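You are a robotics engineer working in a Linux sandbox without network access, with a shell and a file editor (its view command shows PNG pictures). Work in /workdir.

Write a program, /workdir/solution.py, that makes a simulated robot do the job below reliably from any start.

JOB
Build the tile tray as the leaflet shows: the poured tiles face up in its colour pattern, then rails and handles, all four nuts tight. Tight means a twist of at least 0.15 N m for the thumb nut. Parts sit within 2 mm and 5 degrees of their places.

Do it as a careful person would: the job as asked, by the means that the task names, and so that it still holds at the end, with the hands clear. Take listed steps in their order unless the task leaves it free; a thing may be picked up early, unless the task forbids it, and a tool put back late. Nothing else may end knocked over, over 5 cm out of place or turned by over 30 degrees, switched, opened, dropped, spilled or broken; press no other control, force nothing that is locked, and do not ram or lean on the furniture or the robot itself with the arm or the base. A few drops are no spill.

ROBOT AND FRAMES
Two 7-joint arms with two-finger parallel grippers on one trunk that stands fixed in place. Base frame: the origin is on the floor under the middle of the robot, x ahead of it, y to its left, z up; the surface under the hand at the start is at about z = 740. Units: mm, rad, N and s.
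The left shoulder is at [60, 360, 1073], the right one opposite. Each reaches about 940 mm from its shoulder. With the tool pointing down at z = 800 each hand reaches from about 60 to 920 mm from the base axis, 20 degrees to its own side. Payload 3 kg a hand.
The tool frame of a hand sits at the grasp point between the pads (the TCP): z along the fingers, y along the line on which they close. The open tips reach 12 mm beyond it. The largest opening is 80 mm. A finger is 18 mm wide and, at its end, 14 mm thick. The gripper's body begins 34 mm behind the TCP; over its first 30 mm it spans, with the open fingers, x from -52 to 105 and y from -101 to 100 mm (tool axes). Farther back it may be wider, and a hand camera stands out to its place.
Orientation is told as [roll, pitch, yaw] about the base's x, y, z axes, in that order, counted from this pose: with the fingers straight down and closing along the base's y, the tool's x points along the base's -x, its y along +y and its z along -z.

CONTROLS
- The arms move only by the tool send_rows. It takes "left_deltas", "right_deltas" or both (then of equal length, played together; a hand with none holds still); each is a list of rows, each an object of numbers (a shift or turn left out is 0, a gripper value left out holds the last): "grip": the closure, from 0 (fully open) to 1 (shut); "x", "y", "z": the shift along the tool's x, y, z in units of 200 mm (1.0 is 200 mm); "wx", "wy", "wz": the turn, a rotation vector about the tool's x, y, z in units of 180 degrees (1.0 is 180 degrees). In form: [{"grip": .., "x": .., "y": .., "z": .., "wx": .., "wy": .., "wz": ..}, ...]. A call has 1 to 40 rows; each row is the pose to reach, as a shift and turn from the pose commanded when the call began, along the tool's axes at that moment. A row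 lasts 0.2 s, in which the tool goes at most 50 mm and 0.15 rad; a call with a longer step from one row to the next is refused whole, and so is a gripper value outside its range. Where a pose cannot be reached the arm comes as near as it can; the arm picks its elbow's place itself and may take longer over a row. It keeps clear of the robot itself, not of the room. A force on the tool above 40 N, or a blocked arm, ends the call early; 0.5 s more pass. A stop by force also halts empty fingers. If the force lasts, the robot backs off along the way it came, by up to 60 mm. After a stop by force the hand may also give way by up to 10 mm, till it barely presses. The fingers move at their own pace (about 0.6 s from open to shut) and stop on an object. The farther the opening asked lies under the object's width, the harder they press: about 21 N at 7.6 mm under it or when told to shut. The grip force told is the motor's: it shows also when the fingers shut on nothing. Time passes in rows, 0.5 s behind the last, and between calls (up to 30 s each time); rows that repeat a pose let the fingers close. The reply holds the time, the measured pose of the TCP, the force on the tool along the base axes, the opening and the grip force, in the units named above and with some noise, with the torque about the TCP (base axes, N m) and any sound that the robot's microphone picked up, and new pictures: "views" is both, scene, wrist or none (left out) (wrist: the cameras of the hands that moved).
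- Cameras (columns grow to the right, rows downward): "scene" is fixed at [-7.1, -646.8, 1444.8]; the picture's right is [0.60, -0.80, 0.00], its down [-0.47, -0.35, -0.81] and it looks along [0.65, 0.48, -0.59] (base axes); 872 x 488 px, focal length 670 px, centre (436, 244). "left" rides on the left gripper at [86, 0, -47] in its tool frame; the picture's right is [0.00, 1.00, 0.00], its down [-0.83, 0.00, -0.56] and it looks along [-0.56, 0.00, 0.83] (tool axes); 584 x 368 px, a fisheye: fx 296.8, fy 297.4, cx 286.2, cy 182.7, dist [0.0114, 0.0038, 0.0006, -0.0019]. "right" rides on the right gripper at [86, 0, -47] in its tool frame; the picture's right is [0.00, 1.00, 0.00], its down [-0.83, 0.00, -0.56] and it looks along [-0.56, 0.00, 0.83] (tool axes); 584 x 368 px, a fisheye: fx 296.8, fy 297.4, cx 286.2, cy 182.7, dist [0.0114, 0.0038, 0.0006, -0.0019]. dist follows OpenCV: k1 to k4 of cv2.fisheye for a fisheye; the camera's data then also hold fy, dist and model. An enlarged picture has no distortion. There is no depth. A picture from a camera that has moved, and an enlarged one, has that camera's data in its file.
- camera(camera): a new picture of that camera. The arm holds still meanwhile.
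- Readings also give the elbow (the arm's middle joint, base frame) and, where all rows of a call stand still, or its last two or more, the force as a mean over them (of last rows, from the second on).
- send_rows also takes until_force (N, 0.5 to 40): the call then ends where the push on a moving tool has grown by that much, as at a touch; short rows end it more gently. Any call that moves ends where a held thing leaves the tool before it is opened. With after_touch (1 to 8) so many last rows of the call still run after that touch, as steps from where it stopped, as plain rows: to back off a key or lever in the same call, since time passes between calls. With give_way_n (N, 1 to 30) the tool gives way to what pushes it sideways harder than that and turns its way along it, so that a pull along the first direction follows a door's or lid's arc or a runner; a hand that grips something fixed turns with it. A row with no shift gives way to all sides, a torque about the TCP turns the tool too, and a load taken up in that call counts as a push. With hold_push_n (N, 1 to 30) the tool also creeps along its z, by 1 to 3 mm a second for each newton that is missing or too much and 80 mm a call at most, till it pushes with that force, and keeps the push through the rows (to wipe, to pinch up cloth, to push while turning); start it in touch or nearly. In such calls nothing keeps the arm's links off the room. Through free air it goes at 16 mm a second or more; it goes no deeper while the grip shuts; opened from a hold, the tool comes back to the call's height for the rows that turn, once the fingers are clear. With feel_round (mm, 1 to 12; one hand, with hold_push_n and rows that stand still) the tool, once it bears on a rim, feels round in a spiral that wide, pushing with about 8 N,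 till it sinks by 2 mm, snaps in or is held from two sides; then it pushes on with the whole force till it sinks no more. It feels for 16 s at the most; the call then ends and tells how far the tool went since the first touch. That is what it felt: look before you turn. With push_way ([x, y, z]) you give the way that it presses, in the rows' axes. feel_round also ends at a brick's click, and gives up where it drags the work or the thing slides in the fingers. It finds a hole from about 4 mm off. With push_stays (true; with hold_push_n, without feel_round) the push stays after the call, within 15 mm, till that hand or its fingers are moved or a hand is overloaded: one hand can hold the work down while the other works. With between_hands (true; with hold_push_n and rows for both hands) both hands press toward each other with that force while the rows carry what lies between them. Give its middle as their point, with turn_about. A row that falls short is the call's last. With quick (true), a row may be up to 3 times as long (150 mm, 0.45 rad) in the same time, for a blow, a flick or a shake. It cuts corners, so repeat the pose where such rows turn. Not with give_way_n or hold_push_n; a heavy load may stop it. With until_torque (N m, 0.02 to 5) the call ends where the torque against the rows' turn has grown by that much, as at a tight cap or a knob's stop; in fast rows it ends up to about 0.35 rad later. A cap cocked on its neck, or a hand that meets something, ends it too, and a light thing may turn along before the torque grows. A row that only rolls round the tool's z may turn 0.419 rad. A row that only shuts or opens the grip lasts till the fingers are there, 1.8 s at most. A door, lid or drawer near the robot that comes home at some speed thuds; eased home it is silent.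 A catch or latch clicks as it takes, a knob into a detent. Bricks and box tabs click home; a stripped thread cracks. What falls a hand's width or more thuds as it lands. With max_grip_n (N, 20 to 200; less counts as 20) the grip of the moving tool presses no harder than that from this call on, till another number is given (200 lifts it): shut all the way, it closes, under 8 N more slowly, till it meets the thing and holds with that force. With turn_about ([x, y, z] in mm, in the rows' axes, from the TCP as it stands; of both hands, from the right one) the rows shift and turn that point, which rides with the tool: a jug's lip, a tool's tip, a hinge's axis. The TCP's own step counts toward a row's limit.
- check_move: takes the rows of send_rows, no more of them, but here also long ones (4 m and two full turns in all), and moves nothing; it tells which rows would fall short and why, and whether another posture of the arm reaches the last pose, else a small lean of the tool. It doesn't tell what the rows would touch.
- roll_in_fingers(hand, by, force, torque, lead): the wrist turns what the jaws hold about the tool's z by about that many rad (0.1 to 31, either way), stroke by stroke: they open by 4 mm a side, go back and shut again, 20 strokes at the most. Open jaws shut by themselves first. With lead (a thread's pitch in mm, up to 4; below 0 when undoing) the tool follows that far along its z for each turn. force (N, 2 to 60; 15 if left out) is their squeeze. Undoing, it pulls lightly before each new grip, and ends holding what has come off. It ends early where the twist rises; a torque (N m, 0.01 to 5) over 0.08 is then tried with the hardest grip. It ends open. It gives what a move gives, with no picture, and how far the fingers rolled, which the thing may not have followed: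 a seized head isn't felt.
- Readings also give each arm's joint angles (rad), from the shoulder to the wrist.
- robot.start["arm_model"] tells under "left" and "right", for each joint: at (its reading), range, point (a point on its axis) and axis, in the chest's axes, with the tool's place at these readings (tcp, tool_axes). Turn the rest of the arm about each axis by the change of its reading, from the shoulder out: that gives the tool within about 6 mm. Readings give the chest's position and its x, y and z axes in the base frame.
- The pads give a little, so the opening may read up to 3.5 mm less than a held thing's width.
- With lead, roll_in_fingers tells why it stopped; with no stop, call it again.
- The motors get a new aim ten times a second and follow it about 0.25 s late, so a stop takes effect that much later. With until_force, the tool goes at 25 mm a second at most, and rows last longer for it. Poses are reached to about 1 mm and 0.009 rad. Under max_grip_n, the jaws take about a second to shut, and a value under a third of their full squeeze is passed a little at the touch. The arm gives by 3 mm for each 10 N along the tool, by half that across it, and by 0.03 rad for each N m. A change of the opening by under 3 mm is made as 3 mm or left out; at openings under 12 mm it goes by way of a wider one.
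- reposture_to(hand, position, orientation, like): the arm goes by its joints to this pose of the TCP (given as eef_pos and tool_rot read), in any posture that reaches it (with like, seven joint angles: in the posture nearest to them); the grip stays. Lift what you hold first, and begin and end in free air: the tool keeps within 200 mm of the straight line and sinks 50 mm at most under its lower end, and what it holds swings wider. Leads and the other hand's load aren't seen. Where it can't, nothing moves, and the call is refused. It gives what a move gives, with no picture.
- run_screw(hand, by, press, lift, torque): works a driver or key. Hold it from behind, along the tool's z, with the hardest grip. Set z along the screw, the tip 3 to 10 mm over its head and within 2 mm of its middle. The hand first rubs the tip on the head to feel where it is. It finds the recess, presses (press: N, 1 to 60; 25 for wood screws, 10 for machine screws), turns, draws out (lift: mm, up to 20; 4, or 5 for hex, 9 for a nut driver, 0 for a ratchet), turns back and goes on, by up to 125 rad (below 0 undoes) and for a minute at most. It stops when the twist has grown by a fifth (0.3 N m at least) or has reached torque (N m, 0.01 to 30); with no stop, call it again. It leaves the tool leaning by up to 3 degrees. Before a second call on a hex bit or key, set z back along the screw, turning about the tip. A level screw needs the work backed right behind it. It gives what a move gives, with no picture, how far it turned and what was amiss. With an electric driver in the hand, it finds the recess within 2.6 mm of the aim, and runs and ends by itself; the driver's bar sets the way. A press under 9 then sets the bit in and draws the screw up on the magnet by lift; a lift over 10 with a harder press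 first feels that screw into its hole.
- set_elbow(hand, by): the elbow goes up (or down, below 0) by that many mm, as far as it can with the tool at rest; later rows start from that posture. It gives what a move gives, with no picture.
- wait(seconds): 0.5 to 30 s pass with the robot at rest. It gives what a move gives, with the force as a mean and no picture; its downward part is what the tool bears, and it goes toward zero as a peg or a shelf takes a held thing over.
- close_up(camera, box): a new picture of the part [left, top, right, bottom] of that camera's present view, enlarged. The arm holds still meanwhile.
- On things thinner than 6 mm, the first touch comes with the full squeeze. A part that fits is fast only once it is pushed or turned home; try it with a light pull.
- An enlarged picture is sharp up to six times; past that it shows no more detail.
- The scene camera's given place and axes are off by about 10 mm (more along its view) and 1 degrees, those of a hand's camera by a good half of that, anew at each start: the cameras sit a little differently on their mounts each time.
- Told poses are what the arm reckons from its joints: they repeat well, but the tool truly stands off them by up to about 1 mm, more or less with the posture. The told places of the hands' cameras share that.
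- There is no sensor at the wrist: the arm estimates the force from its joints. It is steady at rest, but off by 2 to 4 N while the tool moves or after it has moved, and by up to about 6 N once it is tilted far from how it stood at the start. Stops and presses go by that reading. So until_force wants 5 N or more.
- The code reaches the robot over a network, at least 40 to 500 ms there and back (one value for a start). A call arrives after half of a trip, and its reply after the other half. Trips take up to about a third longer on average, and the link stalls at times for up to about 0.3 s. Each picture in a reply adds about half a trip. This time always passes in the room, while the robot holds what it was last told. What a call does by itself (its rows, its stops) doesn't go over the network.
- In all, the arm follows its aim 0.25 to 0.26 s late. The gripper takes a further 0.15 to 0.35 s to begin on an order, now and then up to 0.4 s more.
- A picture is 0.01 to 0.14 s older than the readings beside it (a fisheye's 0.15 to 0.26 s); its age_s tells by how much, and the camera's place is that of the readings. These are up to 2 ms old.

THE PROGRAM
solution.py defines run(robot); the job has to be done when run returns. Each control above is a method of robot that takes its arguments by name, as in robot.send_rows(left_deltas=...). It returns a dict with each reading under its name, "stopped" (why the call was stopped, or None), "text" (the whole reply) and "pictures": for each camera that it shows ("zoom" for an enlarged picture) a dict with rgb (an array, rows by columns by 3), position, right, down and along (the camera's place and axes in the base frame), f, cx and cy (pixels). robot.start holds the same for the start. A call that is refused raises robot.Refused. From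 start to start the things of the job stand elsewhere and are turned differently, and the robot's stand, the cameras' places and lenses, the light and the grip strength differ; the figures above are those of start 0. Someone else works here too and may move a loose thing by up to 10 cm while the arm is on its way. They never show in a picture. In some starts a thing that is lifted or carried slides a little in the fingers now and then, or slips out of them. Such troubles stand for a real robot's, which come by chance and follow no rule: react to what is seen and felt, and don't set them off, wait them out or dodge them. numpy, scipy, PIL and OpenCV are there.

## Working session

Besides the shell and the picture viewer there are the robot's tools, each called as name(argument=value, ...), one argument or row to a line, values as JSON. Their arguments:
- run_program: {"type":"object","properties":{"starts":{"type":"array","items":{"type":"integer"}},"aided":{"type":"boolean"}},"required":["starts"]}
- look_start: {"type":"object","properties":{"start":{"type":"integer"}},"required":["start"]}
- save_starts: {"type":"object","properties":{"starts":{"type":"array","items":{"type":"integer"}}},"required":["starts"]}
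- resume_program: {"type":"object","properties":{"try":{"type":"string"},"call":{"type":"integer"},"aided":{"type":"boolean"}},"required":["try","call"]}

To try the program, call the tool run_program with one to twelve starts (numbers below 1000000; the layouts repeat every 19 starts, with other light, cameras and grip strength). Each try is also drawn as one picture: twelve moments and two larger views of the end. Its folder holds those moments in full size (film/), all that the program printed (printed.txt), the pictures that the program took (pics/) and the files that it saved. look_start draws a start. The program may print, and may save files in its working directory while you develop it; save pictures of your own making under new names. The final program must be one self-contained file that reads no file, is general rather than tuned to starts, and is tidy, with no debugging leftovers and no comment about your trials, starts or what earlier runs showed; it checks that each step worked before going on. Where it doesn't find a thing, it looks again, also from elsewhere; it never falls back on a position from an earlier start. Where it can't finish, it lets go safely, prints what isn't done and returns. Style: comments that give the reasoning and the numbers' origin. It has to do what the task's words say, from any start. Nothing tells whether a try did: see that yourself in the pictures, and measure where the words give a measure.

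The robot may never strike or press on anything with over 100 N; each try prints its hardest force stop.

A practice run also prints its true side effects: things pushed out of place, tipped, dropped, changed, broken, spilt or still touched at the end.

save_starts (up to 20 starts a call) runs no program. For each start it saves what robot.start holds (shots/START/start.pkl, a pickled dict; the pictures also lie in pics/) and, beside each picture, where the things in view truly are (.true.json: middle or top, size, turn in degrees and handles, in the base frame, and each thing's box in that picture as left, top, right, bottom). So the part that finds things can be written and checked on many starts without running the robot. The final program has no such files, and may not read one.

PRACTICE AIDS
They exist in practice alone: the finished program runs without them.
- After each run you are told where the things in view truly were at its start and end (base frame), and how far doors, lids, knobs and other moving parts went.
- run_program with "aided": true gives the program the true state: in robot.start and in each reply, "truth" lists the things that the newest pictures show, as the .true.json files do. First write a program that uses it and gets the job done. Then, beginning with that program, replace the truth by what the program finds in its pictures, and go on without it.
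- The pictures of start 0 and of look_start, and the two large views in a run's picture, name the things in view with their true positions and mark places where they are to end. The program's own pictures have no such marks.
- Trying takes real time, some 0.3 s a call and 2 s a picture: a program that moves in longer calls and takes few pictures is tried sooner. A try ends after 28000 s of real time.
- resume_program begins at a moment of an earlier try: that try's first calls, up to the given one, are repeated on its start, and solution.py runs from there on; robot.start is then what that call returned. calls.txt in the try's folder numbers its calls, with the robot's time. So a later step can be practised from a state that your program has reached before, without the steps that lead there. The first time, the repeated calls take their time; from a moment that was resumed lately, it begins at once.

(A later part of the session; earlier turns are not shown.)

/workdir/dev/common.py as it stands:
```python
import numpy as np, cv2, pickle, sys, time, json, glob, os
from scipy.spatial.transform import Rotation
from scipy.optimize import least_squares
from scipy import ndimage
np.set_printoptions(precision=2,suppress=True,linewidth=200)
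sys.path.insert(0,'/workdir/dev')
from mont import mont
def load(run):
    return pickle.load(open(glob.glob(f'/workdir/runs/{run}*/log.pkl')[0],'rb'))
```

```bash
cd /workdir; cat src/f_plan.py; cat dev/lib.py dev/rec.py dev/build.py
```

```text
# ----------------------------------------------------------------------------
# Choosing grips and spots
# ----------------------------------------------------------------------------

# width:    between the pads
# tips:     the fingertips' height over the part's underside
# offsets:  of a grip from the part's middle toward the camera. Only the first is used for mounting:
#           it brings a bar's nearer hole under the camera.
# symmetry: in how many yaws the part looks the same
# entry:    the underside's height over its seat where it first meets a ridge or a stud
# drop:     from how high over its seat it still falls into place
Handling = namedtuple("Handling", "width tips offsets symmetry entry drop")
HANDLING = {
    "rail": Handling(17.7, 6.0, (50, 25, 0, -25, -50, 80, -80, 105, -105), 2, STUD_TOP - FLOOR, 8.0),
    "handle": Handling(17.8, 26.0, (28, 0, -28, 40, -40), 2, STUD_TOP - FLOOR - RAIL_HEIGHT, 4.0),
    "nut": Handling(20.8, 5.0, (0,), 12, STUD_TOP - FLOOR - RAIL_HEIGHT - HANDLE_FOOT, 2.0),
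    # The tips can't pass a tile's neighbours, so it falls the last 7 mm between the ridges' chamfers.
    **dict.fromkeys(COLOURS, Handling(TILE_WIDTH, 2.2, (0, 12, -12, 20, -20), 4, 6.0, 7.2)),
}
SLACKS = (8, 5, 3)  # mm between each open finger and a part, the roomiest first

# tool: where the hand grips; pose: the part's, chosen among its symmetries to face the hand
Grip = namedtuple("Grip", "cost arm thing pose tool opening")
# The part is to end within reach of one of the takers, and off the reserved bodies' ground.
Move = namedtuple("Move", "grip takers reserved")
# The shut fingertips press on the thing's top at `tool` and slide it by `shift`.
Drag = namedtuple("Drag", "cost arm thing tool shift")


@lru_cache(maxsize=None)
def hand_points(gap):
    """The hand's underside in the tool's frame. The fingers flare from 14 to 26 mm; the body and
    the camera are drawn 3 to 5 mm oversize. At 7 mm apart, no stud slips between the points."""
    profile = ((0, TIP), (5, TIP), (10, TIP), (14.3, TIP), (18, -8), (22, -14), (26, -20))
    fingers = [(x, side * (gap / 2 + out), z) for side in (-1, 1) for x in np.linspace(-9, 9, 5) for out, z in profile]
    body = [(x, y, -31) for x in range(-56, 113, 7) for y in range(-105, 106, 7) if x < 45 or abs(y) <= 35]
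    return np.array(fingers + body)


def symmetric(kind, pose):
    count = HANDLING[kind].symmetry if kind in HANDLING else 2
    return [pose @ level(0, 0, 0, 2 * np.pi * number / count) for number in range(count)]


@lru_cache(maxsize=None)
def grip_poses(kind, for_mounting):
    """(cost, tool pose in the part's frame) pairs. Leaning gains reach and lifts the hand's body
    off a neighbour, but such a grip only serves to move a part to a better spot."""
    handling, poses = HANDLING[kind], []
    pitches, rolls, offsets = [0.0], [0.0], handling.offsets[:1]
    if not for_mounting:
        pitches, offsets = [0.0, 0.2, -0.2, 0.36, -0.36, 0.5, -0.5, 0.65], handling.offsets
        rolls = [0.0, 0.18, -0.18, 0.33, -0.33] if kind in ("rail", "handle") else rolls
    for offset, pitch, roll in itertools.product(offsets, pitches, rolls):
        axes = turn((0, pitch, 0)) @ turn((roll, 0, 0)) @ DOWN
        lowest = 9 * abs(np.sin(pitch)) + 28 * abs(np.sin(roll))  # a tip's corner under the tips' middle
        tips = np.array([-offset, 0, max(handling.tips, lowest + 2)])
        cost = 2 * abs(pitch) + 4 * abs(roll) + (offset / CORNERS[kind][:, 0].max()) ** 2
        poses.append((cost, frame(tips - TIP * axes[:, 2], axes)))
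    if not for_mounting:  # a shallow grip, as for a tile that has fallen between the ridges
        poses.append((2.0, frame(UP * (CORNERS[kind][:, 2].max() - 2.2 + TIP), DOWN)))
    return poses


def as_held(pose, tool):
    """The part's pose in the tool's frame once the pads have centred it and turned it square."""
    found = inverse(tool) @ pose
    pitch = np.arctan2(found[0, 2], -found[2, 2])
    axes = turn((0, -pitch, 0)) @ DOWN
    return frame(found[:3, 3] * (1, 0, 1), axes)


class Planner:
    """Weighs grips and spots against reach and the room that the hand needs."""

    def __init__(self, table, arms):
        self.table, self.arms = table, arms
        self.trying = None  # the tool pose at which a hand is at work
        self.failed = []    # those at which something went wrong

    def strain(self, arm, tool):
        """The cost of a tool pose: infinite out of reach, higher near the limits or after a failure."""
        if not arm.reaches(tool):
            return np.inf
        repeats = sum(np.abs(tool - other).max() < 8 and np.abs(tool - other)[:3, :3].max() < 0.1 for other in self.failed)
        return max(0, 1 - arm.spare_reach(tool[:3, 3], tool[:3, 2]) / 40) + max(0, arm.twist(tool) - 1.6) + repeats

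    def effort(self, arm, tool):
        """The cost of going to a tool pose from where the arm is."""
        change = arm.coordinates(tool) - arm.coordinates(arm.aim)
        return self.strain(arm, tool) + np.linalg.norm(change[:3]) / 1000 + abs(change[5]) / 10

    def opening(self, relief, tool, width):
        """The roomiest opening with which the hand can come straight down to a pose, if any."""
        gaps = (round(width + 2 * slack) for slack in SLACKS)
        return next((gap for gap in gaps if relief.clearance(apply(tool, hand_points(gap))) > 0), None)

    def grips(self, thing, for_mounting, relief):
        width = HANDLING[thing.kind].width
        for pose, (cost, grip) in itertools.product(symmetric(thing.kind, thing.pose), grip_poses(thing.kind, for_mounting)):
            tool = pose @ grip
            opening = self.opening(relief, tool, width)
            for arm in self.arms if opening else ():
                total = cost + self.strain(arm, tool) + (width + 2 * SLACKS[0] - opening) / 10
                if total < np.inf:
                    yield Grip(total, arm, thing, pose, tool, opening)

    @staticmethod
    def drop(relief, kind, tool):
        """How far over its seat a part has to be let go so that the opening fingers touch nothing."""
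        return max(0.5 - relief.clearance(apply(tool, hand_points(round(HANDLING[kind].width + 8)))), 1.0)

    def seat(self, arm, held, place, relief, leeway=0.0):
        """The best of a place's symmetric poses for a part held like this, as (cost, pose)."""
        options = [(np.inf, None)]
        for pose in symmetric(place.kind, self.table.tray.pose @ place.pose):
            tool = pose @ inverse(held)
            if self.drop(relief, place.kind, tool) <= HANDLING[place.kind].drop + leeway:
                options.append((self.strain(arm, tool) + 0.1 * arm.twist(tool), pose))
        return min(options, key=lambda option: option[0])

    def mounting_grip(self, place):
        """The best grip that takes a part to this place in one go, if any."""
        options = []
        for thing in self.table.loose:
            if thing.kind == place.kind:
                relief = self.table.relief(2, thing)
                for grip in self.grips(thing, True, relief):
                    cost, _ = self.seat(grip.arm, as_held(grip.pose, grip.tool), place, relief)
                    options.append(grip._replace(cost=grip.cost + cost + apart(grip.tool, grip.arm.aim) / 1000))
        return min((grip for grip in options if grip.cost < np.inf), key=lambda grip: grip.cost, default=None)

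    def resting_poses(self, thing, takers, reserved):
        """Poses on the bare table with room for the fingers, within the takers' reach, the best first."""
        heights = Relief([*self.table.bodies(thing), *reserved], 0)
        # A hand's body passes over all that is under 45 mm high, and needs 115 mm beside the rest.
        room, headroom = (cv2.distanceTransform((heights.heights < TABLE_Z + z).astype(np.uint8), cv2.DIST_L2, 5)
                          for z in (1, 45))
        spots = np.mgrid[300:900:20, -700:700:20, :1].reshape(3, -1).T + UP * TABLE_Z
        spots = spots[np.max([arm.spare_reach(spots) for arm in takers], 0) > 25]
        half_length, half_width = CORNERS[thing.kind].max(0)[:2]
        spine = np.linspace(-1, 1, 13)[:, None] * [half_length - half_width, 0, 0]
        options = []
        for yaw in np.arange(-6, 6) * np.pi / 6:
            points = spots[:, None] + spine @ turn((0, 0, yaw)).T
            x, y = np.moveaxis(heights.cells(points), -1, 0)
            spare = np.minimum(room[x, y], self.table.inside(points)).min(1) - 1.42 * half_width
            costs = (np.linalg.norm(spots - thing.pose[:3, 3], axis=1) / 400 + np.maximum(30 - spare, 0) / 10
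                     + np.maximum(115 - headroom[x, y].min(1), 0) / 20 + 0.1 * abs(wrap(yaw - yaw_of(thing.pose))))
            options += [(cost, *spot, yaw) for cost, spot in zip(costs[spare > 8], spots[spare > 8])]
        return [level(*option[1:]) for option in sorted(options)[:1500]]

    def rest(self, arm, held, poses, relief, width):
        """The first of the poses in which an arm can set down a part held like this, if any."""
        tools = ((pose, pose @ inverse(held)) for pose in poses)
        return next((pose for pose, tool in tools if self.strain(arm, tool) < 0.8 and self.opening(relief, tool, width)), None)

    def move(self, things, takers, reserved):
        """The best way to take one of the things to a free spot, if any."""
        grips = sorted((grip for thing in things for grip in self.grips(thing, False, self.table.relief(2, thing))),
                       key=lambda grip: grip.cost + 0.3 * (grip.arm not in takers))
        for grip in grips[:12]:
            poses = self.resting_poses(grip.thing, takers, reserved)
            if self.rest(grip.arm, as_held(grip.pose, grip.tool), poses, self.table.relief(2, grip.thing),
                         HANDLING[grip.thing.kind].width) is not None:
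                return Move(grip, takers, reserved)
        return None

    def fingertip(self, thing, shift, relief):
        """The best way to slide a thing with the shut fingertips, if any. To gain reach they may lean,
        and press up to halfway from the top's middle to its nearer edge."""
        _, half_width, height = CORNERS[thing.kind].max(0)
        top, options = apply(thing.pose, UP * height), []
        for arm, lean, yaw in itertools.product(self.arms, np.arange(0, 0.95, 0.05), np.arange(24) * np.pi / 12):
            outward = unit((top - arm.shoulder) * (1, 1, 0))
            axes = turn(np.cross(outward, UP) * lean) @ turn((0, 0, yaw)) @ DOWN
            tips = np.insert(rectangle(18, 28), 2, TIP, 1) @ axes.T
            lowest = tips[tips[:, 2] < tips[:, 2].min() + 0.3].mean(0)
            tool = frame(top - outward * half_width * min(lean, 0.5) - lowest, axes)
            cost = 2 * lean + self.strain(arm, tool)
            if cost < np.inf:
                options.append(Drag(cost + self.strain(arm, shifted(tool, shift)), arm, thing, tool, shift))
        way = np.linspace(0, 1, 9)[:, None, None] * shift
        return next((drag for drag in sorted(options, key=lambda drag: drag.cost)
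                     if drag.cost < np.inf and relief.clearance(apply(drag.tool, hand_points(0)) + way) > 0), None)

    def drag(self, thing):
        """A way to slide a thing over the bare table to where it can be gripped, or at least nearer, if any."""
        relief, options = self.table.relief(2, thing), []

        def reach(pose):
            return min(max(arm.spare_reach(pose[:3, 3]) for arm in self.arms), 40)

        for angle in np.arange(16) * np.pi / 8:
            for distance in range(10, 130, 10):
                shift = distance * np.array([np.cos(angle), np.sin(angle), 0])
                goal = Thing(thing.kind, shifted(thing.pose, shift))
                if relief.clearance(goal.points) < -1.5 or self.table.inside(goal.points).min() < 10:
                    break
                if distance % 30 == 0:
                    gain = reach(goal.pose) - reach(thing.pose)
                    cost = min((grip.cost for grip in self.grips(goal, False, relief)), default=np.inf)
                    if cost < np.inf or gain > 15:
                        options.append((min(cost, 6 - gain / 50) + distance / 150, shift))
        drags = (self.fingertip(thing, shift, relief) for _, shift in sorted(options, key=lambda option: option[0]))
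        return next(filter(None, drags), None)

    def freeing_move(self, things, takers, reserved=()):
        """A move of one of the things, or else of a part that is in the way of the best grips on them,
        or else a drag, or else a move of any neighbour."""
        return (self.move(things, takers, reserved)
                or self.clearing_move(self.hindrances(things), reserved)
                or next(filter(None, map(self.drag, things)), None)
                or self.clearing_move(self.neighbours(things), reserved))

    def hindrances(self, things):
        """For each of the best grips on the things: its spot, and the loose parts that are in its way."""
        relief = self.table.relief(2, *self.table.loose)
        grips = [grip for thing in things for grip in self.grips(thing, False, relief)]
        for grip in sorted(grips, key=lambda grip: grip.cost)[:6]:
            hand = apply(grip.tool, hand_points(round(HANDLING[grip.thing.kind].width + 2 * SLACKS[-1])))
            yield grip.tool, [other for other in self.table.loose
                              if other is not grip.thing and Relief([other.body], 2).clearance(hand) <= 0]

    def neighbours(self, things):
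        for thing in things:
            yield thing.pose, [other for other in self.table.loose if other is not thing
                               and np.linalg.norm(other.points - thing.pose[:3, 3], axis=1).min() < 130]

    def clearing_move(self, cases, reserved):
        """A move that takes one of some parts away from a spot, for the first of the cases that has one."""
        for spot, parts in cases:
            ground = [prism(circle(280), 0, 5, "robot")], level(*spot[:2, 3], TABLE_Z)
            if move := self.move(parts, self.arms, [*reserved, ground]):
                return move
        return None

    def takers(self, place):
        """The arms that reach a place."""
        return [arm for arm in self.arms if arm.spare_reach(apply(self.table.tray.pose, place[1:4])) > 10]

    def leaflet_distance(self, points):
        local = apply(inverse(self.table.leaflet.pose), points)[..., :2]
        return np.linalg.norm(np.maximum(np.abs(local - (0, 97)) - (210, 97), 0), axis=-1)

    def workable(self, places):
        """Whether some arm reaches each of the places, with room to turn the hand beside the leaflet:
        it sweeps 115 mm, and at its height the sheet has leant back by 30 mm."""
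        points = apply(self.table.tray.pose, [place[1:4] for place in places])
        return all(self.takers(place) for place in places) and self.leaflet_distance(points).min() > 92

    def tray_grips(self):
        """Grips for sliding the tray: on an end rail, or on the handle over it."""
        relief, tray = self.table.relief(0), self.table.tray
        for end, along, yaw, pitch in itertools.product((-1, 1), (0, 35, -35), (0.5, -0.5), (0, 0.2, -0.2, 0.36, -0.36)):
            top = relief.under(apply(tray.pose, (end * STUD_X, along, 0))) - TABLE_Z
            pose = tray.pose @ level(end * STUD_X, along, 0, yaw * np.pi)
            axes = turn((0, pitch, 0)) @ DOWN
            tool = pose @ frame(UP * (top - 7 + 9 * abs(np.sin(pitch))) - TIP * axes[:, 2], axes)
            opening = self.opening(relief, tool, 19)
            for arm in self.arms if opening else ():
                cost = self.strain(arm, tool) + 2 * abs(pitch) + abs(along) / 100
                if cost < np.inf:
                    yield Grip(cost, arm, tray, tray.pose, tool, opening)

    def tray_move(self, places):
        """Where to slide the tray so that these places can be worked: (grip, goal, parts in the way)."""
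        table, tray = self.table, self.table.tray.pose
        goals = np.array([level(x, y, TABLE_Z, yaw_of(tray) + change) for x in range(440, 800, 12)
                          for y in range(-200, 201, 20) for change in np.linspace(-0.4, 0.4, 5)])

        def carried(points):
            return np.einsum("gij,pj->gpi", goals[:, :3, :3], points) + goals[:, None, :3, 3]

        points = carried([place[1:4] for place in places])
        reached = np.array([arm.spare_reach(points) > 25 for arm in self.arms])
        # A place costs a change of hands unless an arm that reaches it also reaches parts of its kind.
        shares = np.array([[np.mean([arm.spare_reach(thing.pose[:3, 3]) > 0 for thing in table.loose
                                     if thing.kind == place.kind] or [0]) for place in places] for arm in self.arms])
        costs = (1 - (reached * shares[:, None]).max(0)).sum(1) + np.linalg.norm(goals[:, :3, 3] - tray[:3, 3], axis=1) / 100
        costs += np.abs(wrap(np.arctan2(goals[:, 1, 0], goals[:, 0, 0]) - yaw_of(tray)))
        good = (reached.any(0).all(1) & (self.leaflet_distance(points).min(1) > 108)
                & (table.inside(carried(CORNERS["tray"][:4])).min(1) > 15))
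        options = []
        for cost, goal in sorted(zip(costs[good], goals[good]), key=lambda option: option[0])[:400]:
            in_the_way = [thing for thing in table.loose if swept(tray, goal, thing.points)]
            options.append((cost + 1.5 * len(in_the_way), goal, in_the_way))
        grips = sorted(self.tray_grips(), key=lambda grip: grip.cost)
        for _, goal, in_the_way in sorted(options, key=lambda option: option[0]):
            for grip in grips:
                if self.strain(grip.arm, goal @ inverse(tray) @ grip.tool) < 0.8:
                    return grip, goal, in_the_way
        raise Unfinished("there is no spot for the tray within reach")


def between(start, goal, count=5):
    """Level poses from one to the other."""
    change = wrap(yaw_of(goal) - yaw_of(start))
    return [level(*(start + (goal - start) * share)[:3, 3], yaw_of(start) + change * share)
            for share in np.linspace(0, 1, count)]


def swept(start, goal, points):
    """Whether the sliding tray would come within 18 mm of these points (and nearer than it is now)."""
    gaps = [(np.abs(apply(inverse(pose), points)[:, :2]) - CORNERS["tray"].max(0)[:2]).max(1).min()
            for pose in between(start, goal)]
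    return min(gaps) < min(18, gaps[0] - 2)
import sys,glob
sys.path.insert(0,'/workdir/dev')
from common import *
from build import source
open('/tmp/all.py','w').write(source())
exec(compile(source(),'/tmp/all.py','exec'),globals())
def tool_of(r,h): return frame(r[h+'_eef_pos'],Rotation.from_euler('xyz',r[h+'_tool_rot']).as_matrix()@DOWN)
def views_of(log,mounts):
    R={}; out={}
    for i,(n,kw,r) in enumerate(log):
        R.update(r)
        if n in('close_up','camera') and kw['camera']!='scene':
            h=kw['camera']; out[i]=View(r['pictures']['zoom' if n=='close_up' else h],tool_of(R,h),mounts[h],R[h+'_finger_gap']); out[i].arm=h
    return out
def overlay(v,items,around=(),k=2,search=True,im=None):
    if im is None: im=cv2.resize(v.rgb[...,::-1],None,fx=k,fy=k,interpolation=cv2.INTER_CUBIC)
    for shape,pose in items:
        o=Outline(v,shape,pose,[a for a in list(around)+list(items) if a[1] is not pose])
        if len(o)==0: continue
        o.search(4); ok=o.support(pose)
        for p,g in zip(o.pixels,ok): cv2.circle(im,tuple(np.round((p+0.5)*k*16-8).astype(int)),16,(0,255,0) if g else (0,0,255),-1,cv2.LINE_AA,4)
    return im
class Done(BaseException): pass
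class Replay:
    """gives the logged replies of a run back"""
    replaying=True
    class Refused(Exception): pass
    def __init__(s,run,first=0,last=10**9):
        s.dir=glob.glob(f'/workdir/runs/{run}*/')[0]; s.log,s.states=pickle.load(open(s.dir+'log.pkl','rb')); s.n=first; s.last=last
        files=sorted((f for f in glob.glob(s.dir+'pics/*.png') if not os.path.basename(f).startswith('000')),key=lambda f:int(os.path.basename(f).split('_')[0]))
        ns=[n for n,(a,b,r) in sorted(s.log.items()) if n and not isinstance(r,str) and r.get('pictures')]
        s.files=dict(zip(ns,files[len(files)-len(ns):]))
        s.start=s.full(0) if first==0 else {}
    def full(s,n):
        r=dict(s.log[n][2])
        if r.get('pictures'):
            r['pictures']={k:dict(v,rgb=cv2.imread(s.files[n] if n else f'{s.dir}pics/000_{k}.png')[...,::-1]) for k,v in r['pictures'].items()}
        return r
    def __getattr__(s,name):
        def call(**kw):
            s.n+=1
            if s.n>s.last or s.n not in s.log: raise Done('end')
            if s.log[s.n][0]!=name: raise Done(f'diverged at {s.n}: {name} for {s.log[s.n][0]}')
            if isinstance(s.log[s.n][2],str): raise s.Refused(s.log[s.n][2])
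            return s.full(s.n)
        return call
def replay(name,first=0,last=10**9):
    global RESUME
    r=Replay(name,first,last); RESUME=(first,r.states[first]) if first else None
    try: run(r)
    except Done as e: print(e)

import time as _time, pickle as _pickle, base64 as _b64, sys as _sys
np.set_printoptions(precision=2,suppress=True,linewidth=200)
_OUT=[_sys.stdout]; RESUME=None; STOP_AFTER=None
def note(*a): print('##',*[('%.2f'%x if isinstance(x,(float,np.floating)) else x) for x in a],file=_OUT[0],flush=True)
def dpose(a,b,world=False):
    e=inverse(a)@b
    return (b-a)[:3,3] if world else e[:3,3],(turn_of(e[:3,:3])*1000).round()
def state_of(job):
    t=job.table; th=lambda x:None if x is None else (x.kind,x.pose.copy(),x.on_top)
    return dict(outline=t.outline,tray=th(t.tray),leaflet=th(t.leaflet),loose=[th(x) for x in t.loose],built=[PLACES.index(p) for p in t.built],
        arms=[dict(mount=a.mount,aim=a.aim,landings=a.landings,lens={k:v for k,v in a.lens.items() if k!='rgb'}) for a in job.arms],failed=list(job.planner.failed),tight=[PLACES.index(p) for p in job.tight],place=PLACES.index(job.arms[0].robot.place),
        readings={k:v for k,v in job.arms[0].readings.items() if k not in('pictures','text')})
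def put_state(job,s):
    t=job.table; th=lambda x:Thing(x[0],x[1],x[2] is True)
    t.outline=s['outline']; t.tray=th(s['tray']); t.leaflet=th(s['leaflet']); t.loose=[th(x) for x in s['loose']]; t.built=[PLACES[i] for i in s['built']]
    for a,d in zip(job.arms,s['arms']):
        a.__dict__.update(d); a.lens=dict(d['lens'],rgb=np.zeros((368,584,3),np.uint8))
    job.planner.failed=list(s['failed']); job.tight={PLACES[i] for i in s.get('tight',[])}; job.arms[0].readings.update(s['readings'])
def _slim(r):
    r=dict(r)
    if r.get('pictures'): r['pictures']={k:{a:b for a,b in v.items() if a!='rgb'} for k,v in r['pictures'].items()}
    return r
class Rec:
    def __init__(s,robot):
        s.robot=robot; s.start=dict(robot.start); s.Refused=robot.Refused; s.n=0; s.states={}; s.log={0:('start',{},_slim(s.start))}
        s.done=0; s.place=PLACES[0]; s.state=None; s.live=type(robot).__name__!='Replay'; s.t0=_time.time()
        if RESUME:
            s.n,s.state=RESUME if isinstance(RESUME,tuple) else _pickle.loads(_b64.b64decode(RESUME))
            s.start=dict(s.state['readings'],pictures={'left':None,'right':None})
        if s.live: _OUT[0]=open('trace.txt','w')
    def restore(s,job):
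        if s.state: put_state(job,s.state); s.done=int(s.state.get('place',len(job.table.built)) not in s.state['built'])
        return bool(s.state)
    def checkpoint(s,job):
        s.states[s.n]=state_of(job); note('checkpoint',s.n,'real %.0f'%(_time.time()-s.t0)); s.save()
        if STOP_AFTER and PLACES.index(s.place)>=STOP_AFTER: raise Unfinished('told to stop')
    def __getattr__(s,name):
        def call(**kw):
            t=_time.time(); s.n+=1
            try: r=getattr(s.robot,name)(**kw)
            except s.Refused as e:
                s.log[s.n]=(name,kw,str(e)); note('REFUSED',name,e); raise
            s.log[s.n]=(name,kw,_slim(r))
            short=' '.join(f"{k[:5]}={len(v) if k.endswith('deltas') else v}" for k,v in kw.items())
            h='left' if 'left' in short else 'right'
            if s.live: print(s.n,name,short,'(%.1f)'%(_time.time()-t),*[r[k] for k in('time_s',*[h+k for k in('_eef_pos','_tool_rot','_ft_force','_finger_gap','_grip_force')],'stopped') if r.get(k) is not None],file=_OUT[0],flush=True)
            if s.live and (name not in('send_rows','camera','close_up','wait') or 'sound' in r.get('text','').lower()): print('    TEXT',' | '.join(l for l in r.get('text','').split('\n') if not l.startswith(('left_','right_','chest','time_s','left joints','right joints'))),file=_OUT[0],flush=True)
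            return r
        return call
    def save(s):
        if s.live: _pickle.dump((s.log,s.states),open('log.pkl','wb'))
import sys,glob,pickle,base64,re,os
def source(dev=True):
    s=''.join(open(f).read() for f in sorted(glob.glob('/workdir/src/*.py')))
    if dev: return s+open('/workdir/dev/rec.py').read()
    out=[]; dedent=False
    for l in s.split('\n'):
        if l.endswith('# dbg'):
            dedent=l.split('#')[0].rstrip().endswith(':') and l.strip().startswith('if'); continue
        out.append(l[2:] if dedent else l); dedent=False
    return '\n'.join(out)
if __name__=='__main__':
    a=sys.argv[1:]; s=source(a[:1]!=['final'])
    for x in a:
        if x.startswith('resume='):
            run,n=x[7:].split(':'); states=pickle.load(open(glob.glob(f'/workdir/runs/{run}*/log.pkl')[0],'rb'))[1]
            s+=f'\nRESUME={base64.b64encode(pickle.dumps((int(n),states[int(n)])))!r}\n'
        if x.startswith('stop='): s+=f'\nSTOP_AFTER={x[5:]}\n'
        if x.startswith('with='): s+='\n'+open(x[5:]).read()
    compile(s,'solution.py','exec'); open('/workdir/solution.py','w').write(s)
```

```bash
cd /workdir; sed -n 1,330p src/g_job.py
```

```text
# ----------------------------------------------------------------------------
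# The job
# ----------------------------------------------------------------------------

# Tool poses (x, y to the arm's own side, z, pitch) from which the two cameras see the whole table,
# and further ones for when something isn't found.
SURVEY = ((700, 250, 1070, 0.1), (600, 430, 1070, 0.2), (470, 270, 1070, 0.25))
SEARCH = ((780, 480, 1000, 0.15), (600, 60, 1060, 0.35), (450, 500, 1000, 0.3), (420, 80, 1000, 0.3))
# Views of the tray for calibrating a camera: (swing, pitch, aside), as varied as the reach allows.
CALIBRATION = ((0.8, 0.05, 70), (0.1, 0.35, -100), (-0.1, 0.25, 100), (-0.8, 0.05, -70))

# The freedom of further fits, as in ON_TABLE.
PICKED = np.array([6, 0.3, 0.4, 0.004, 0.006, 0.008])     # in the fingers, and still on its ground
GRIPPED = np.array([0.7, 0.3, 0.5, 0.004, 0.012, 0.008])  # the pads leave a held part little freedom,
SLID = np.array([2, 0.5, 8, 0.006, 0.08, 0.012])          # unless it slides, which it does downwards
STUD = np.array([1, 1, 0, 0, 0, 0])
MOUNTED = np.array([5, 5, 4, 0.08, 0.08, 0.08])


def visible(kind, freedom):
    """A nut's outline hardly shows a turn, nor a bar's one about its length."""
    return freedom * {"nut": (1, 1, 1, 0, 0, 0), "rail": (1, 1, 1, 0.1, 1, 1), "handle": (1, 1, 1, 0.1, 1, 1)}.get(kind, 1)


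def box(pose, length, width, height):
    return apply(pose, list(itertools.product((-length / 2, length / 2), (-width / 2, width / 2), (0, height))))


def displacement(kind, first, second):
    """How far a part's corners lie apart between two poses."""
    return float(np.linalg.norm(apply(first, CORNERS[kind]) - apply(second, CORNERS[kind]), axis=1).max())


def nearest(kind, pose, other):
    """Of a thing's symmetric poses the one that is turned most like another pose."""
    return max(symmetric(kind, pose), key=lambda pose: pose[:3, 0] @ other[:3, 0])


def hand_eye(tools, sightings, tray):
    """The camera's mount with which all sightings of the level tray agree best, and their
    misfit in units of a sighting's noise (0.3 mm, 1.2 mrad)."""
    def misfits(values):
        mount, back = nudged(MOUNT, values[:6]), inverse(nudged(tray, np.array([*values[6:9], 0, 0, values[9]])))
        errors = [back @ tool @ mount @ sighting for tool, sighting in zip(tools, sightings)]
        return np.array([values[8] / 0.4, *np.ravel([[e[:3, 3] / 0.3, turn_of(e[:3, :3]) / 0.0012] for e in errors])])

    result = least_squares(misfits, np.zeros(10), x_scale=[1, 1, 1, 0.01, 0.01, 0.01, 1, 1, 1, 0.01])
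    return nudged(MOUNT, result.x[:6]), nudged(tray, np.array([*result.x[6:9], 0, 0, result.x[9]])), np.sqrt(np.mean(result.fun ** 2))


class Job:
    def __init__(self, robot):
        readings = dict(robot.start)
        self.arms = [Arm(robot, readings, name) for name in ("left", "right")]
        self.table = Table()
        self.planner = Planner(self.table, self.arms)
        self.tight = set()       # the places of the nuts that have taken the full twist
        self.mended = Counter()  # how often each place's part has been corrected

    # -- getting about

    def park(self, arm, gap=None):
        self.route(arm, arm.home, gap)
        if arm.swing > 0.3:
            arm.straighten()

    def travel(self, arm, goal, gap=None):
        """Sends the other arm home, then this one to a pose."""
        for other in self.arms:
            if other is not arm and apart(other.aim, other.home) > 20:
                self.park(other)
        if arm.swing > 0.9:
            self.park(arm)
        self.route(arm, goal, gap)

    def hover(self, arm, goal, gap=None):
        """Goes to a pose, or as much higher as the hand needs there."""
        points = apply(goal, hand_points(round(gap or arm.gap)))
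        self.travel(arm, raised(goal, max(5 - self.table.relief(5).clearance(points), 0)), gap)

    def route(self, arm, goal, gap=None):
        """Up, across and down: as low as is safe, so that a slipping part doesn't fall far,
        and rather round the leaflet than over it."""
        relief = self.table.relief(12)
        if self.table.leaflet is None:  # the tallest thing could then be anywhere
            relief.fill(CORNERS["leaflet"][:, 2].max() + 15)
        elif apart(arm.aim, goal) > 40:  # someone may have put a part in the way since the last look
            relief.fill(HANDLE_HEIGHT)
        points = hand_points(round(max(arm.gap, gap or 0)))
        if arm.thing:
            points = np.vstack([points, apply(arm.held, Thing(arm.thing.kind, np.eye(4)).points)])
        middle = arm.pose_at((arm.coordinates(arm.aim) + arm.coordinates(goal)) / 2)
        options = []
        for detour in (0, 80, 160, 240):
            stations = [shifted(middle, (-detour, 0, 0)), goal] if detour else [goal]
            if not detour or arm.reaches(stations[0]) and stations[0][0, 3] > 330:
                poses = [arm.aim, *arm.path(arm.aim, stations, 15)]
                height = 10 + max(pose[2, 3] - relief.clearance(apply(pose, points)) for pose in poses)
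                options.append((max(height, min(arm.aim[2, 3], goal[2, 3])) + detour / 4, height, stations))
        _, height, stations = min(options, key=lambda option: option[0])
        lifted = [raised(pose, max(height - pose[2, 3], 0)) for pose in (arm.aim, *stations)]
        # Each corner is given twice: the arm follows late and would cut it.
        first = [lifted[0]] * 2 if height > arm.aim[2, 3] + 1 else []
        last = [lifted[-1], goal] if height > goal[2, 3] + 1 else []
        # A handle that slips out at over 0.2 m/s would land on its side, and a rail or nut may too.
        gently = arm.thing and arm.thing.kind not in COLOURS
        arm.move(*first, *lifted[1:], *last, goal, step=25 if gently else 45, gap=gap)

    # -- looking

    def pictures(self, spots):
        """Views of the table from both sides, with the fingers nearly shut to hide little."""
        views = []
        for arm in sorted(self.arms, key=lambda arm: -apart(arm.aim, arm.home)):
            for x, y, z, pitch in spots:
                self.travel(arm, upright((x, y * arm.side, z), 0, pitch), None if arm.thing else 14)
                views.append((arm, arm.look()))
        return views

    def find_ground(self, views):
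        """Finds the table, the leaflet and the tray."""
        table = self.table
        table.find_outline(views)
        if table.outline is None:
            raise Mishap("the table wasn't found")
        table.leaflet = table.find_large(views, "leaflet") or table.leaflet
        table.tray = table.find_large(views, "tray") or table.tray
        if not (table.leaflet and table.tray):
            raise Mishap("the tray or the leaflet wasn't found")

    def calibrate(self, arm):
        """The cameras sit up to 10 mm and a degree off their told mounts; the tray serves as a target."""
        tools, sightings, tray = [], [], self.table.tray.pose
        for swing, pitch, aside in CALIBRATION:
            self.hover(arm, arm.vantage(tray[:3, 3] + UP * FLOOR, 290, swing, pitch, aside), 14)
            view = arm.zoom(box(tray, 280, 230, STUD_TOP))
            pose, _ = fit(view, SHAPES["tray"], tray, spans=(16, 8))
            pose, support = fit(view, SHAPES["tray"], pose, freedom=FREE, spans=(6, 3, 1.5, 1))
            if support > 0.5:
                tools.append(view.tool)
                sightings.append(inverse(view.pose) @ pose)
        if len(tools) < 3:
            raise Mishap(f"the {arm.name} camera doesn't show the tray clearly")
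        mount, tray, misfit = hand_eye(tools, sightings, level(*tray[:2, 3], TABLE_Z, yaw_of(tray)))
        note('calibrate', arm.name, len(tools), misfit, (inverse(MOUNT) @ mount)[:3, 3], tray[:3, 3])  # dbg
        if misfit > 3.5:
            raise Mishap(f"the views of the {arm.name} camera don't agree")
        arm.mount, self.table.tray.pose = mount, tray

    def get_bearings(self):
        for attempt in range(3):
            try:
                views = self.pictures(SURVEY + SEARCH[:2 * attempt])
                self.find_ground([view for _, view in views])
                for arm in reversed(self.arms):
                    self.calibrate(arm)
                for arm, view in views:
                    view.pose = view.tool @ arm.mount
                tray = self.table.tray
                self.find_ground([view for _, view in views])
                self.table.tray = tray
                self.table.observe([view for _, view in views])
                return
            except Mishap as mishap:
                trouble = mishap
                note('bearings', mishap)  # dbg
        raise Unfinished(trouble)

    def survey(self, spots=SURVEY):
        """Looks over the whole table again."""
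        table, views = self.table, [view for _, view in self.pictures(spots)]
        tray = table.find_large(views, "tray")
        if tray:  # once parts are in, only one of its two symmetric poses is the right one
            pose = nearest("tray", tray.pose, table.tray.pose)
            if displacement("tray", pose, table.tray.pose) > 4:
                note('tray moved', displacement("tray", pose, table.tray.pose))  # dbg
                table.tray.pose = pose
        table.observe(views)
        for view in views:  # the views disagree on where a part lies that has fallen on other things
            table.discover([view])
        note('survey', tray is not None, dict(table.missing()))  # dbg

    def search(self, kind):
        """Looks for a kind of part from ever other sides: at the tray from close by, then all over the table."""
        table = self.table
        for arm, swing in itertools.product(self.arms, (-0.7, 0.7)):
            if table.missing()[kind]:
                self.hover(arm, arm.vantage(table.tray.pose[:3, 3], 270, swing, 0.35), 14)
                table.observe([arm.zoom(box(table.tray.pose, 420, 370, 0))])
        if table.missing()[kind]:
            self.survey(SEARCH)

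    def glance(self, arm):
        """Brings the parts under a hand up to date."""
        missing = self.table.missing()
        self.table.observe([arm.look()])
        if self.table.missing() - missing:
            raise Mishap(f"a part is no longer where it was: {dict(self.table.missing() - missing)}")

    def measure_tray(self, view, *others, without=None):
        """Refits the tray, with what is on it, in a close-up; `others` are bodies that aren't on the table."""
        table, tray = self.table, self.table.tray
        around = [*table.bodies(tray, *table.built), *others]
        start = level(*tray.pose[:2, 3], TABLE_Z, yaw_of(tray.pose))
        pose, support = fit(view, table.assembly(without), start, around, CLOSE, (4, 2, 1))
        if support < 0.6:
            pose, support = max((pose, support), fit(view, table.assembly(without), start, around, CLOSE, (16, 8, 4, 2, 1)),
                                key=lambda result: result[1])
        note('  tray', support, pose[:3, 3], np.degrees(yaw_of(pose)), 'moved', displacement("tray", pose, tray.pose))  # dbg
        if support < 0.36:
            raise Mishap("the tray isn't where it was")
        tray.pose = pose

    def measure_stud(self, view, *others):
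        """The parts on the tray have up to 0.8 mm of play: the stud nearest to the camera has the last word."""
        tray = self.table.tray
        stud = min((tray.pose @ stud for stud in STUDS), key=lambda stud: np.linalg.norm(stud[:3, 3] - view.eye))
        around = [(SHAPES["tray"][:-8], tray.pose), *self.table.bodies(tray), *others]
        pose, support = fit(view, stud_shape(), stud, around, STUD, (1.5, 1, 0.7))
        note('  stud', support, (pose - stud)[:2, 3])  # dbg
        if support > 0.6:
            tray.pose = shifted(tray.pose, (pose - stud)[:3, 3])

    def measure_held(self, arm, view):
        """Refits the part in the fingers; tells whether it has slid."""
        kind, before, around = arm.thing.kind, view.tool @ arm.held, self.table.bodies()
        pose, support = fit(view, SHAPES[kind], before, around, visible(kind, GRIPPED), (1.5, 1))
        other, other_support = fit(view, SHAPES[kind], before, around, visible(kind, SLID), (7, 3, 1.5, 1))
        note('  held', support, *dpose(before, pose), 'loose', other_support, *dpose(before, other))  # dbg
        if max(support, other_support) < 0.25:
            raise Mishap("the part doesn't show in the fingers")
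        # Fits of a part that stays put repeat to 0.2 mm.
        stayed = np.linalg.norm((pose - before)[:3, 3]) < 0.6
        if other_support > support + (0.08 if stayed else -0.02):
            pose = other
        arm.held = inverse(view.tool) @ pose
        return displacement(kind, before, pose) > 2.2

    # -- handling parts

    def close_on(self, arm, tool, opening, width):
        """Comes down round a thing and shuts the fingers."""
        arm.set_gap(opening)
        arm.move(raised(tool, 20), step=30)
        self.planner.trying = tool
        if arm.feel(tool, 8, 9) and arm.pose[2, 3] > tool[2, 3] + 2:
            raise Mishap("the fingers met something on their way down")
        gripped_at = arm.pose
        arm.set_gap(0)
        if not width - 4.5 < arm.gap < width + 2:  # the pads give by up to 3.5 mm
            raise Mishap(f"the fingers shut to {arm.gap} mm on a thing {width} mm wide")
        return gripped_at

    def approach(self, arm, thing, tool):
        """Hovers over a tool pose at a loose part and measures the part from close by."""
        table, before, is_bar = self.table, thing.pose, HANDLING[thing.kind].symmetry == 2
        self.planner.trying = tool
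        self.hover(arm, raised(tool, 110 if is_bar else 75), OPEN)
        self.glance(arm)
        if thing not in table.loose or apart(thing.pose, before) > 15:
            raise Mishap("the part has been moved")
        view = arm.zoom(thing.corners + (0 if is_bar else 0.4) * (thing.corners - thing.corners.mean(0)))
        found = table.confirm(view, thing, (3, 1.5, 1), CLOSE)
        note('  part', found, thing.pose[:3, 3], np.degrees(yaw_of(thing.pose)), 'moved', (thing.pose - before)[:3, 3])  # dbg
        if not found:
            table.loose.remove(thing)
            raise Mishap("the part doesn't show clearly from close by")

    def held_view(self, arm):
        return arm.zoom(box(arm.pose @ arm.held, *(CORNERS[arm.thing.kind].max(0) * (2, 2, 1) + (16, 16, 0))))

    def pick(self, grip):
        arm, thing, table = grip.arm, grip.thing, self.table
        width, way = HANDLING[thing.kind].width, inverse(grip.pose) @ grip.tool
        note('pick', thing.kind, arm.name, thing.pose[:3, 3], 'cost', grip.cost, 'lean', np.degrees(np.arccos(-way[2, 2])), 'swing', arm.swing)  # dbg
        self.approach(arm, thing, grip.tool)
        pose = nearest(thing.kind, thing.pose, grip.pose)
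        tool = pose @ way
        opening = self.planner.opening(table.relief(1, thing), tool, width)
        if opening is None:
            raise Mishap("there is no room for the fingers")
        arm.held = as_held(pose, self.close_on(arm, tool, opening, width))
        arm.thing = thing
        table.loose.remove(thing)
        table.in_hand.append(thing)
        view = self.held_view(arm)
        pose, support = fit(view, *thing.body, table.bodies(), visible(thing.kind, PICKED), (6, 3, 1.5, 1))
        note('  picked', support, *dpose(thing.pose, pose))  # dbg
        if support > 0.3:
            arm.held = inverse(view.tool) @ pose
        arm.move(raised(tool, 35), raised(tool, 35), step=15)
        self.measure_held(arm, self.held_view(arm))

    def push(self, drag):
        """Slides a part with the fingertips. Sunk 3.5 mm into its give, the arm presses with about 8 N."""
        arm = drag.arm
        self.planner.trying = drag.tool
        arm.set_gap(0)
        arm.move(raised(drag.tool, 10), step=30)
        if not arm.feel(raised(drag.tool, -7), 2, 6) or abs((arm.pose - drag.tool)[2, 3]) > 3.5:
            raise Mishap("the fingertips didn't meet the part's top")
        pressed = raised(arm.aim, -3.5)
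        stopped = arm.send([pressed, pressed, shifted(pressed, drag.shift)], 8)
        drag.thing.pose = shifted(drag.thing.pose, (arm.pose - pressed)[:3, 3] * (0.95, 0.95, 0))
        arm.forget_aim()
        arm.move(raised(arm.aim, 80), step=25)
        arm.set_gap(OPEN)
        if stopped:
            raise Mishap(stopped)

    def take_off(self, arm):
        """Books that a hand no longer carries its part; returns the part, posed where it was."""
        thing, arm.thing = arm.thing, None
        thing.pose = arm.pose @ arm.held
        self.table.in_hand.remove(thing)
        return thing

    def set_down(self, arm, takers, reserved=()):
        """Lays the held part on a free spot."""
        planner, table, thing = self.planner, self.table, arm.thing
        width = HANDLING[thing.kind].width
        for _ in range(3):
            thing.pose = arm.pose @ arm.held
            pose = planner.rest(arm, arm.held, planner.resting_poses(thing, takers, reserved), table.relief(2), width)
            if pose is None:
                raise Unfinished("there is no free spot on the table")
            if apart(pose @ inverse(arm.held), arm.aim) < 30 and arm.aim[2, 3] > pose[2, 3] + 70:
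                break
```

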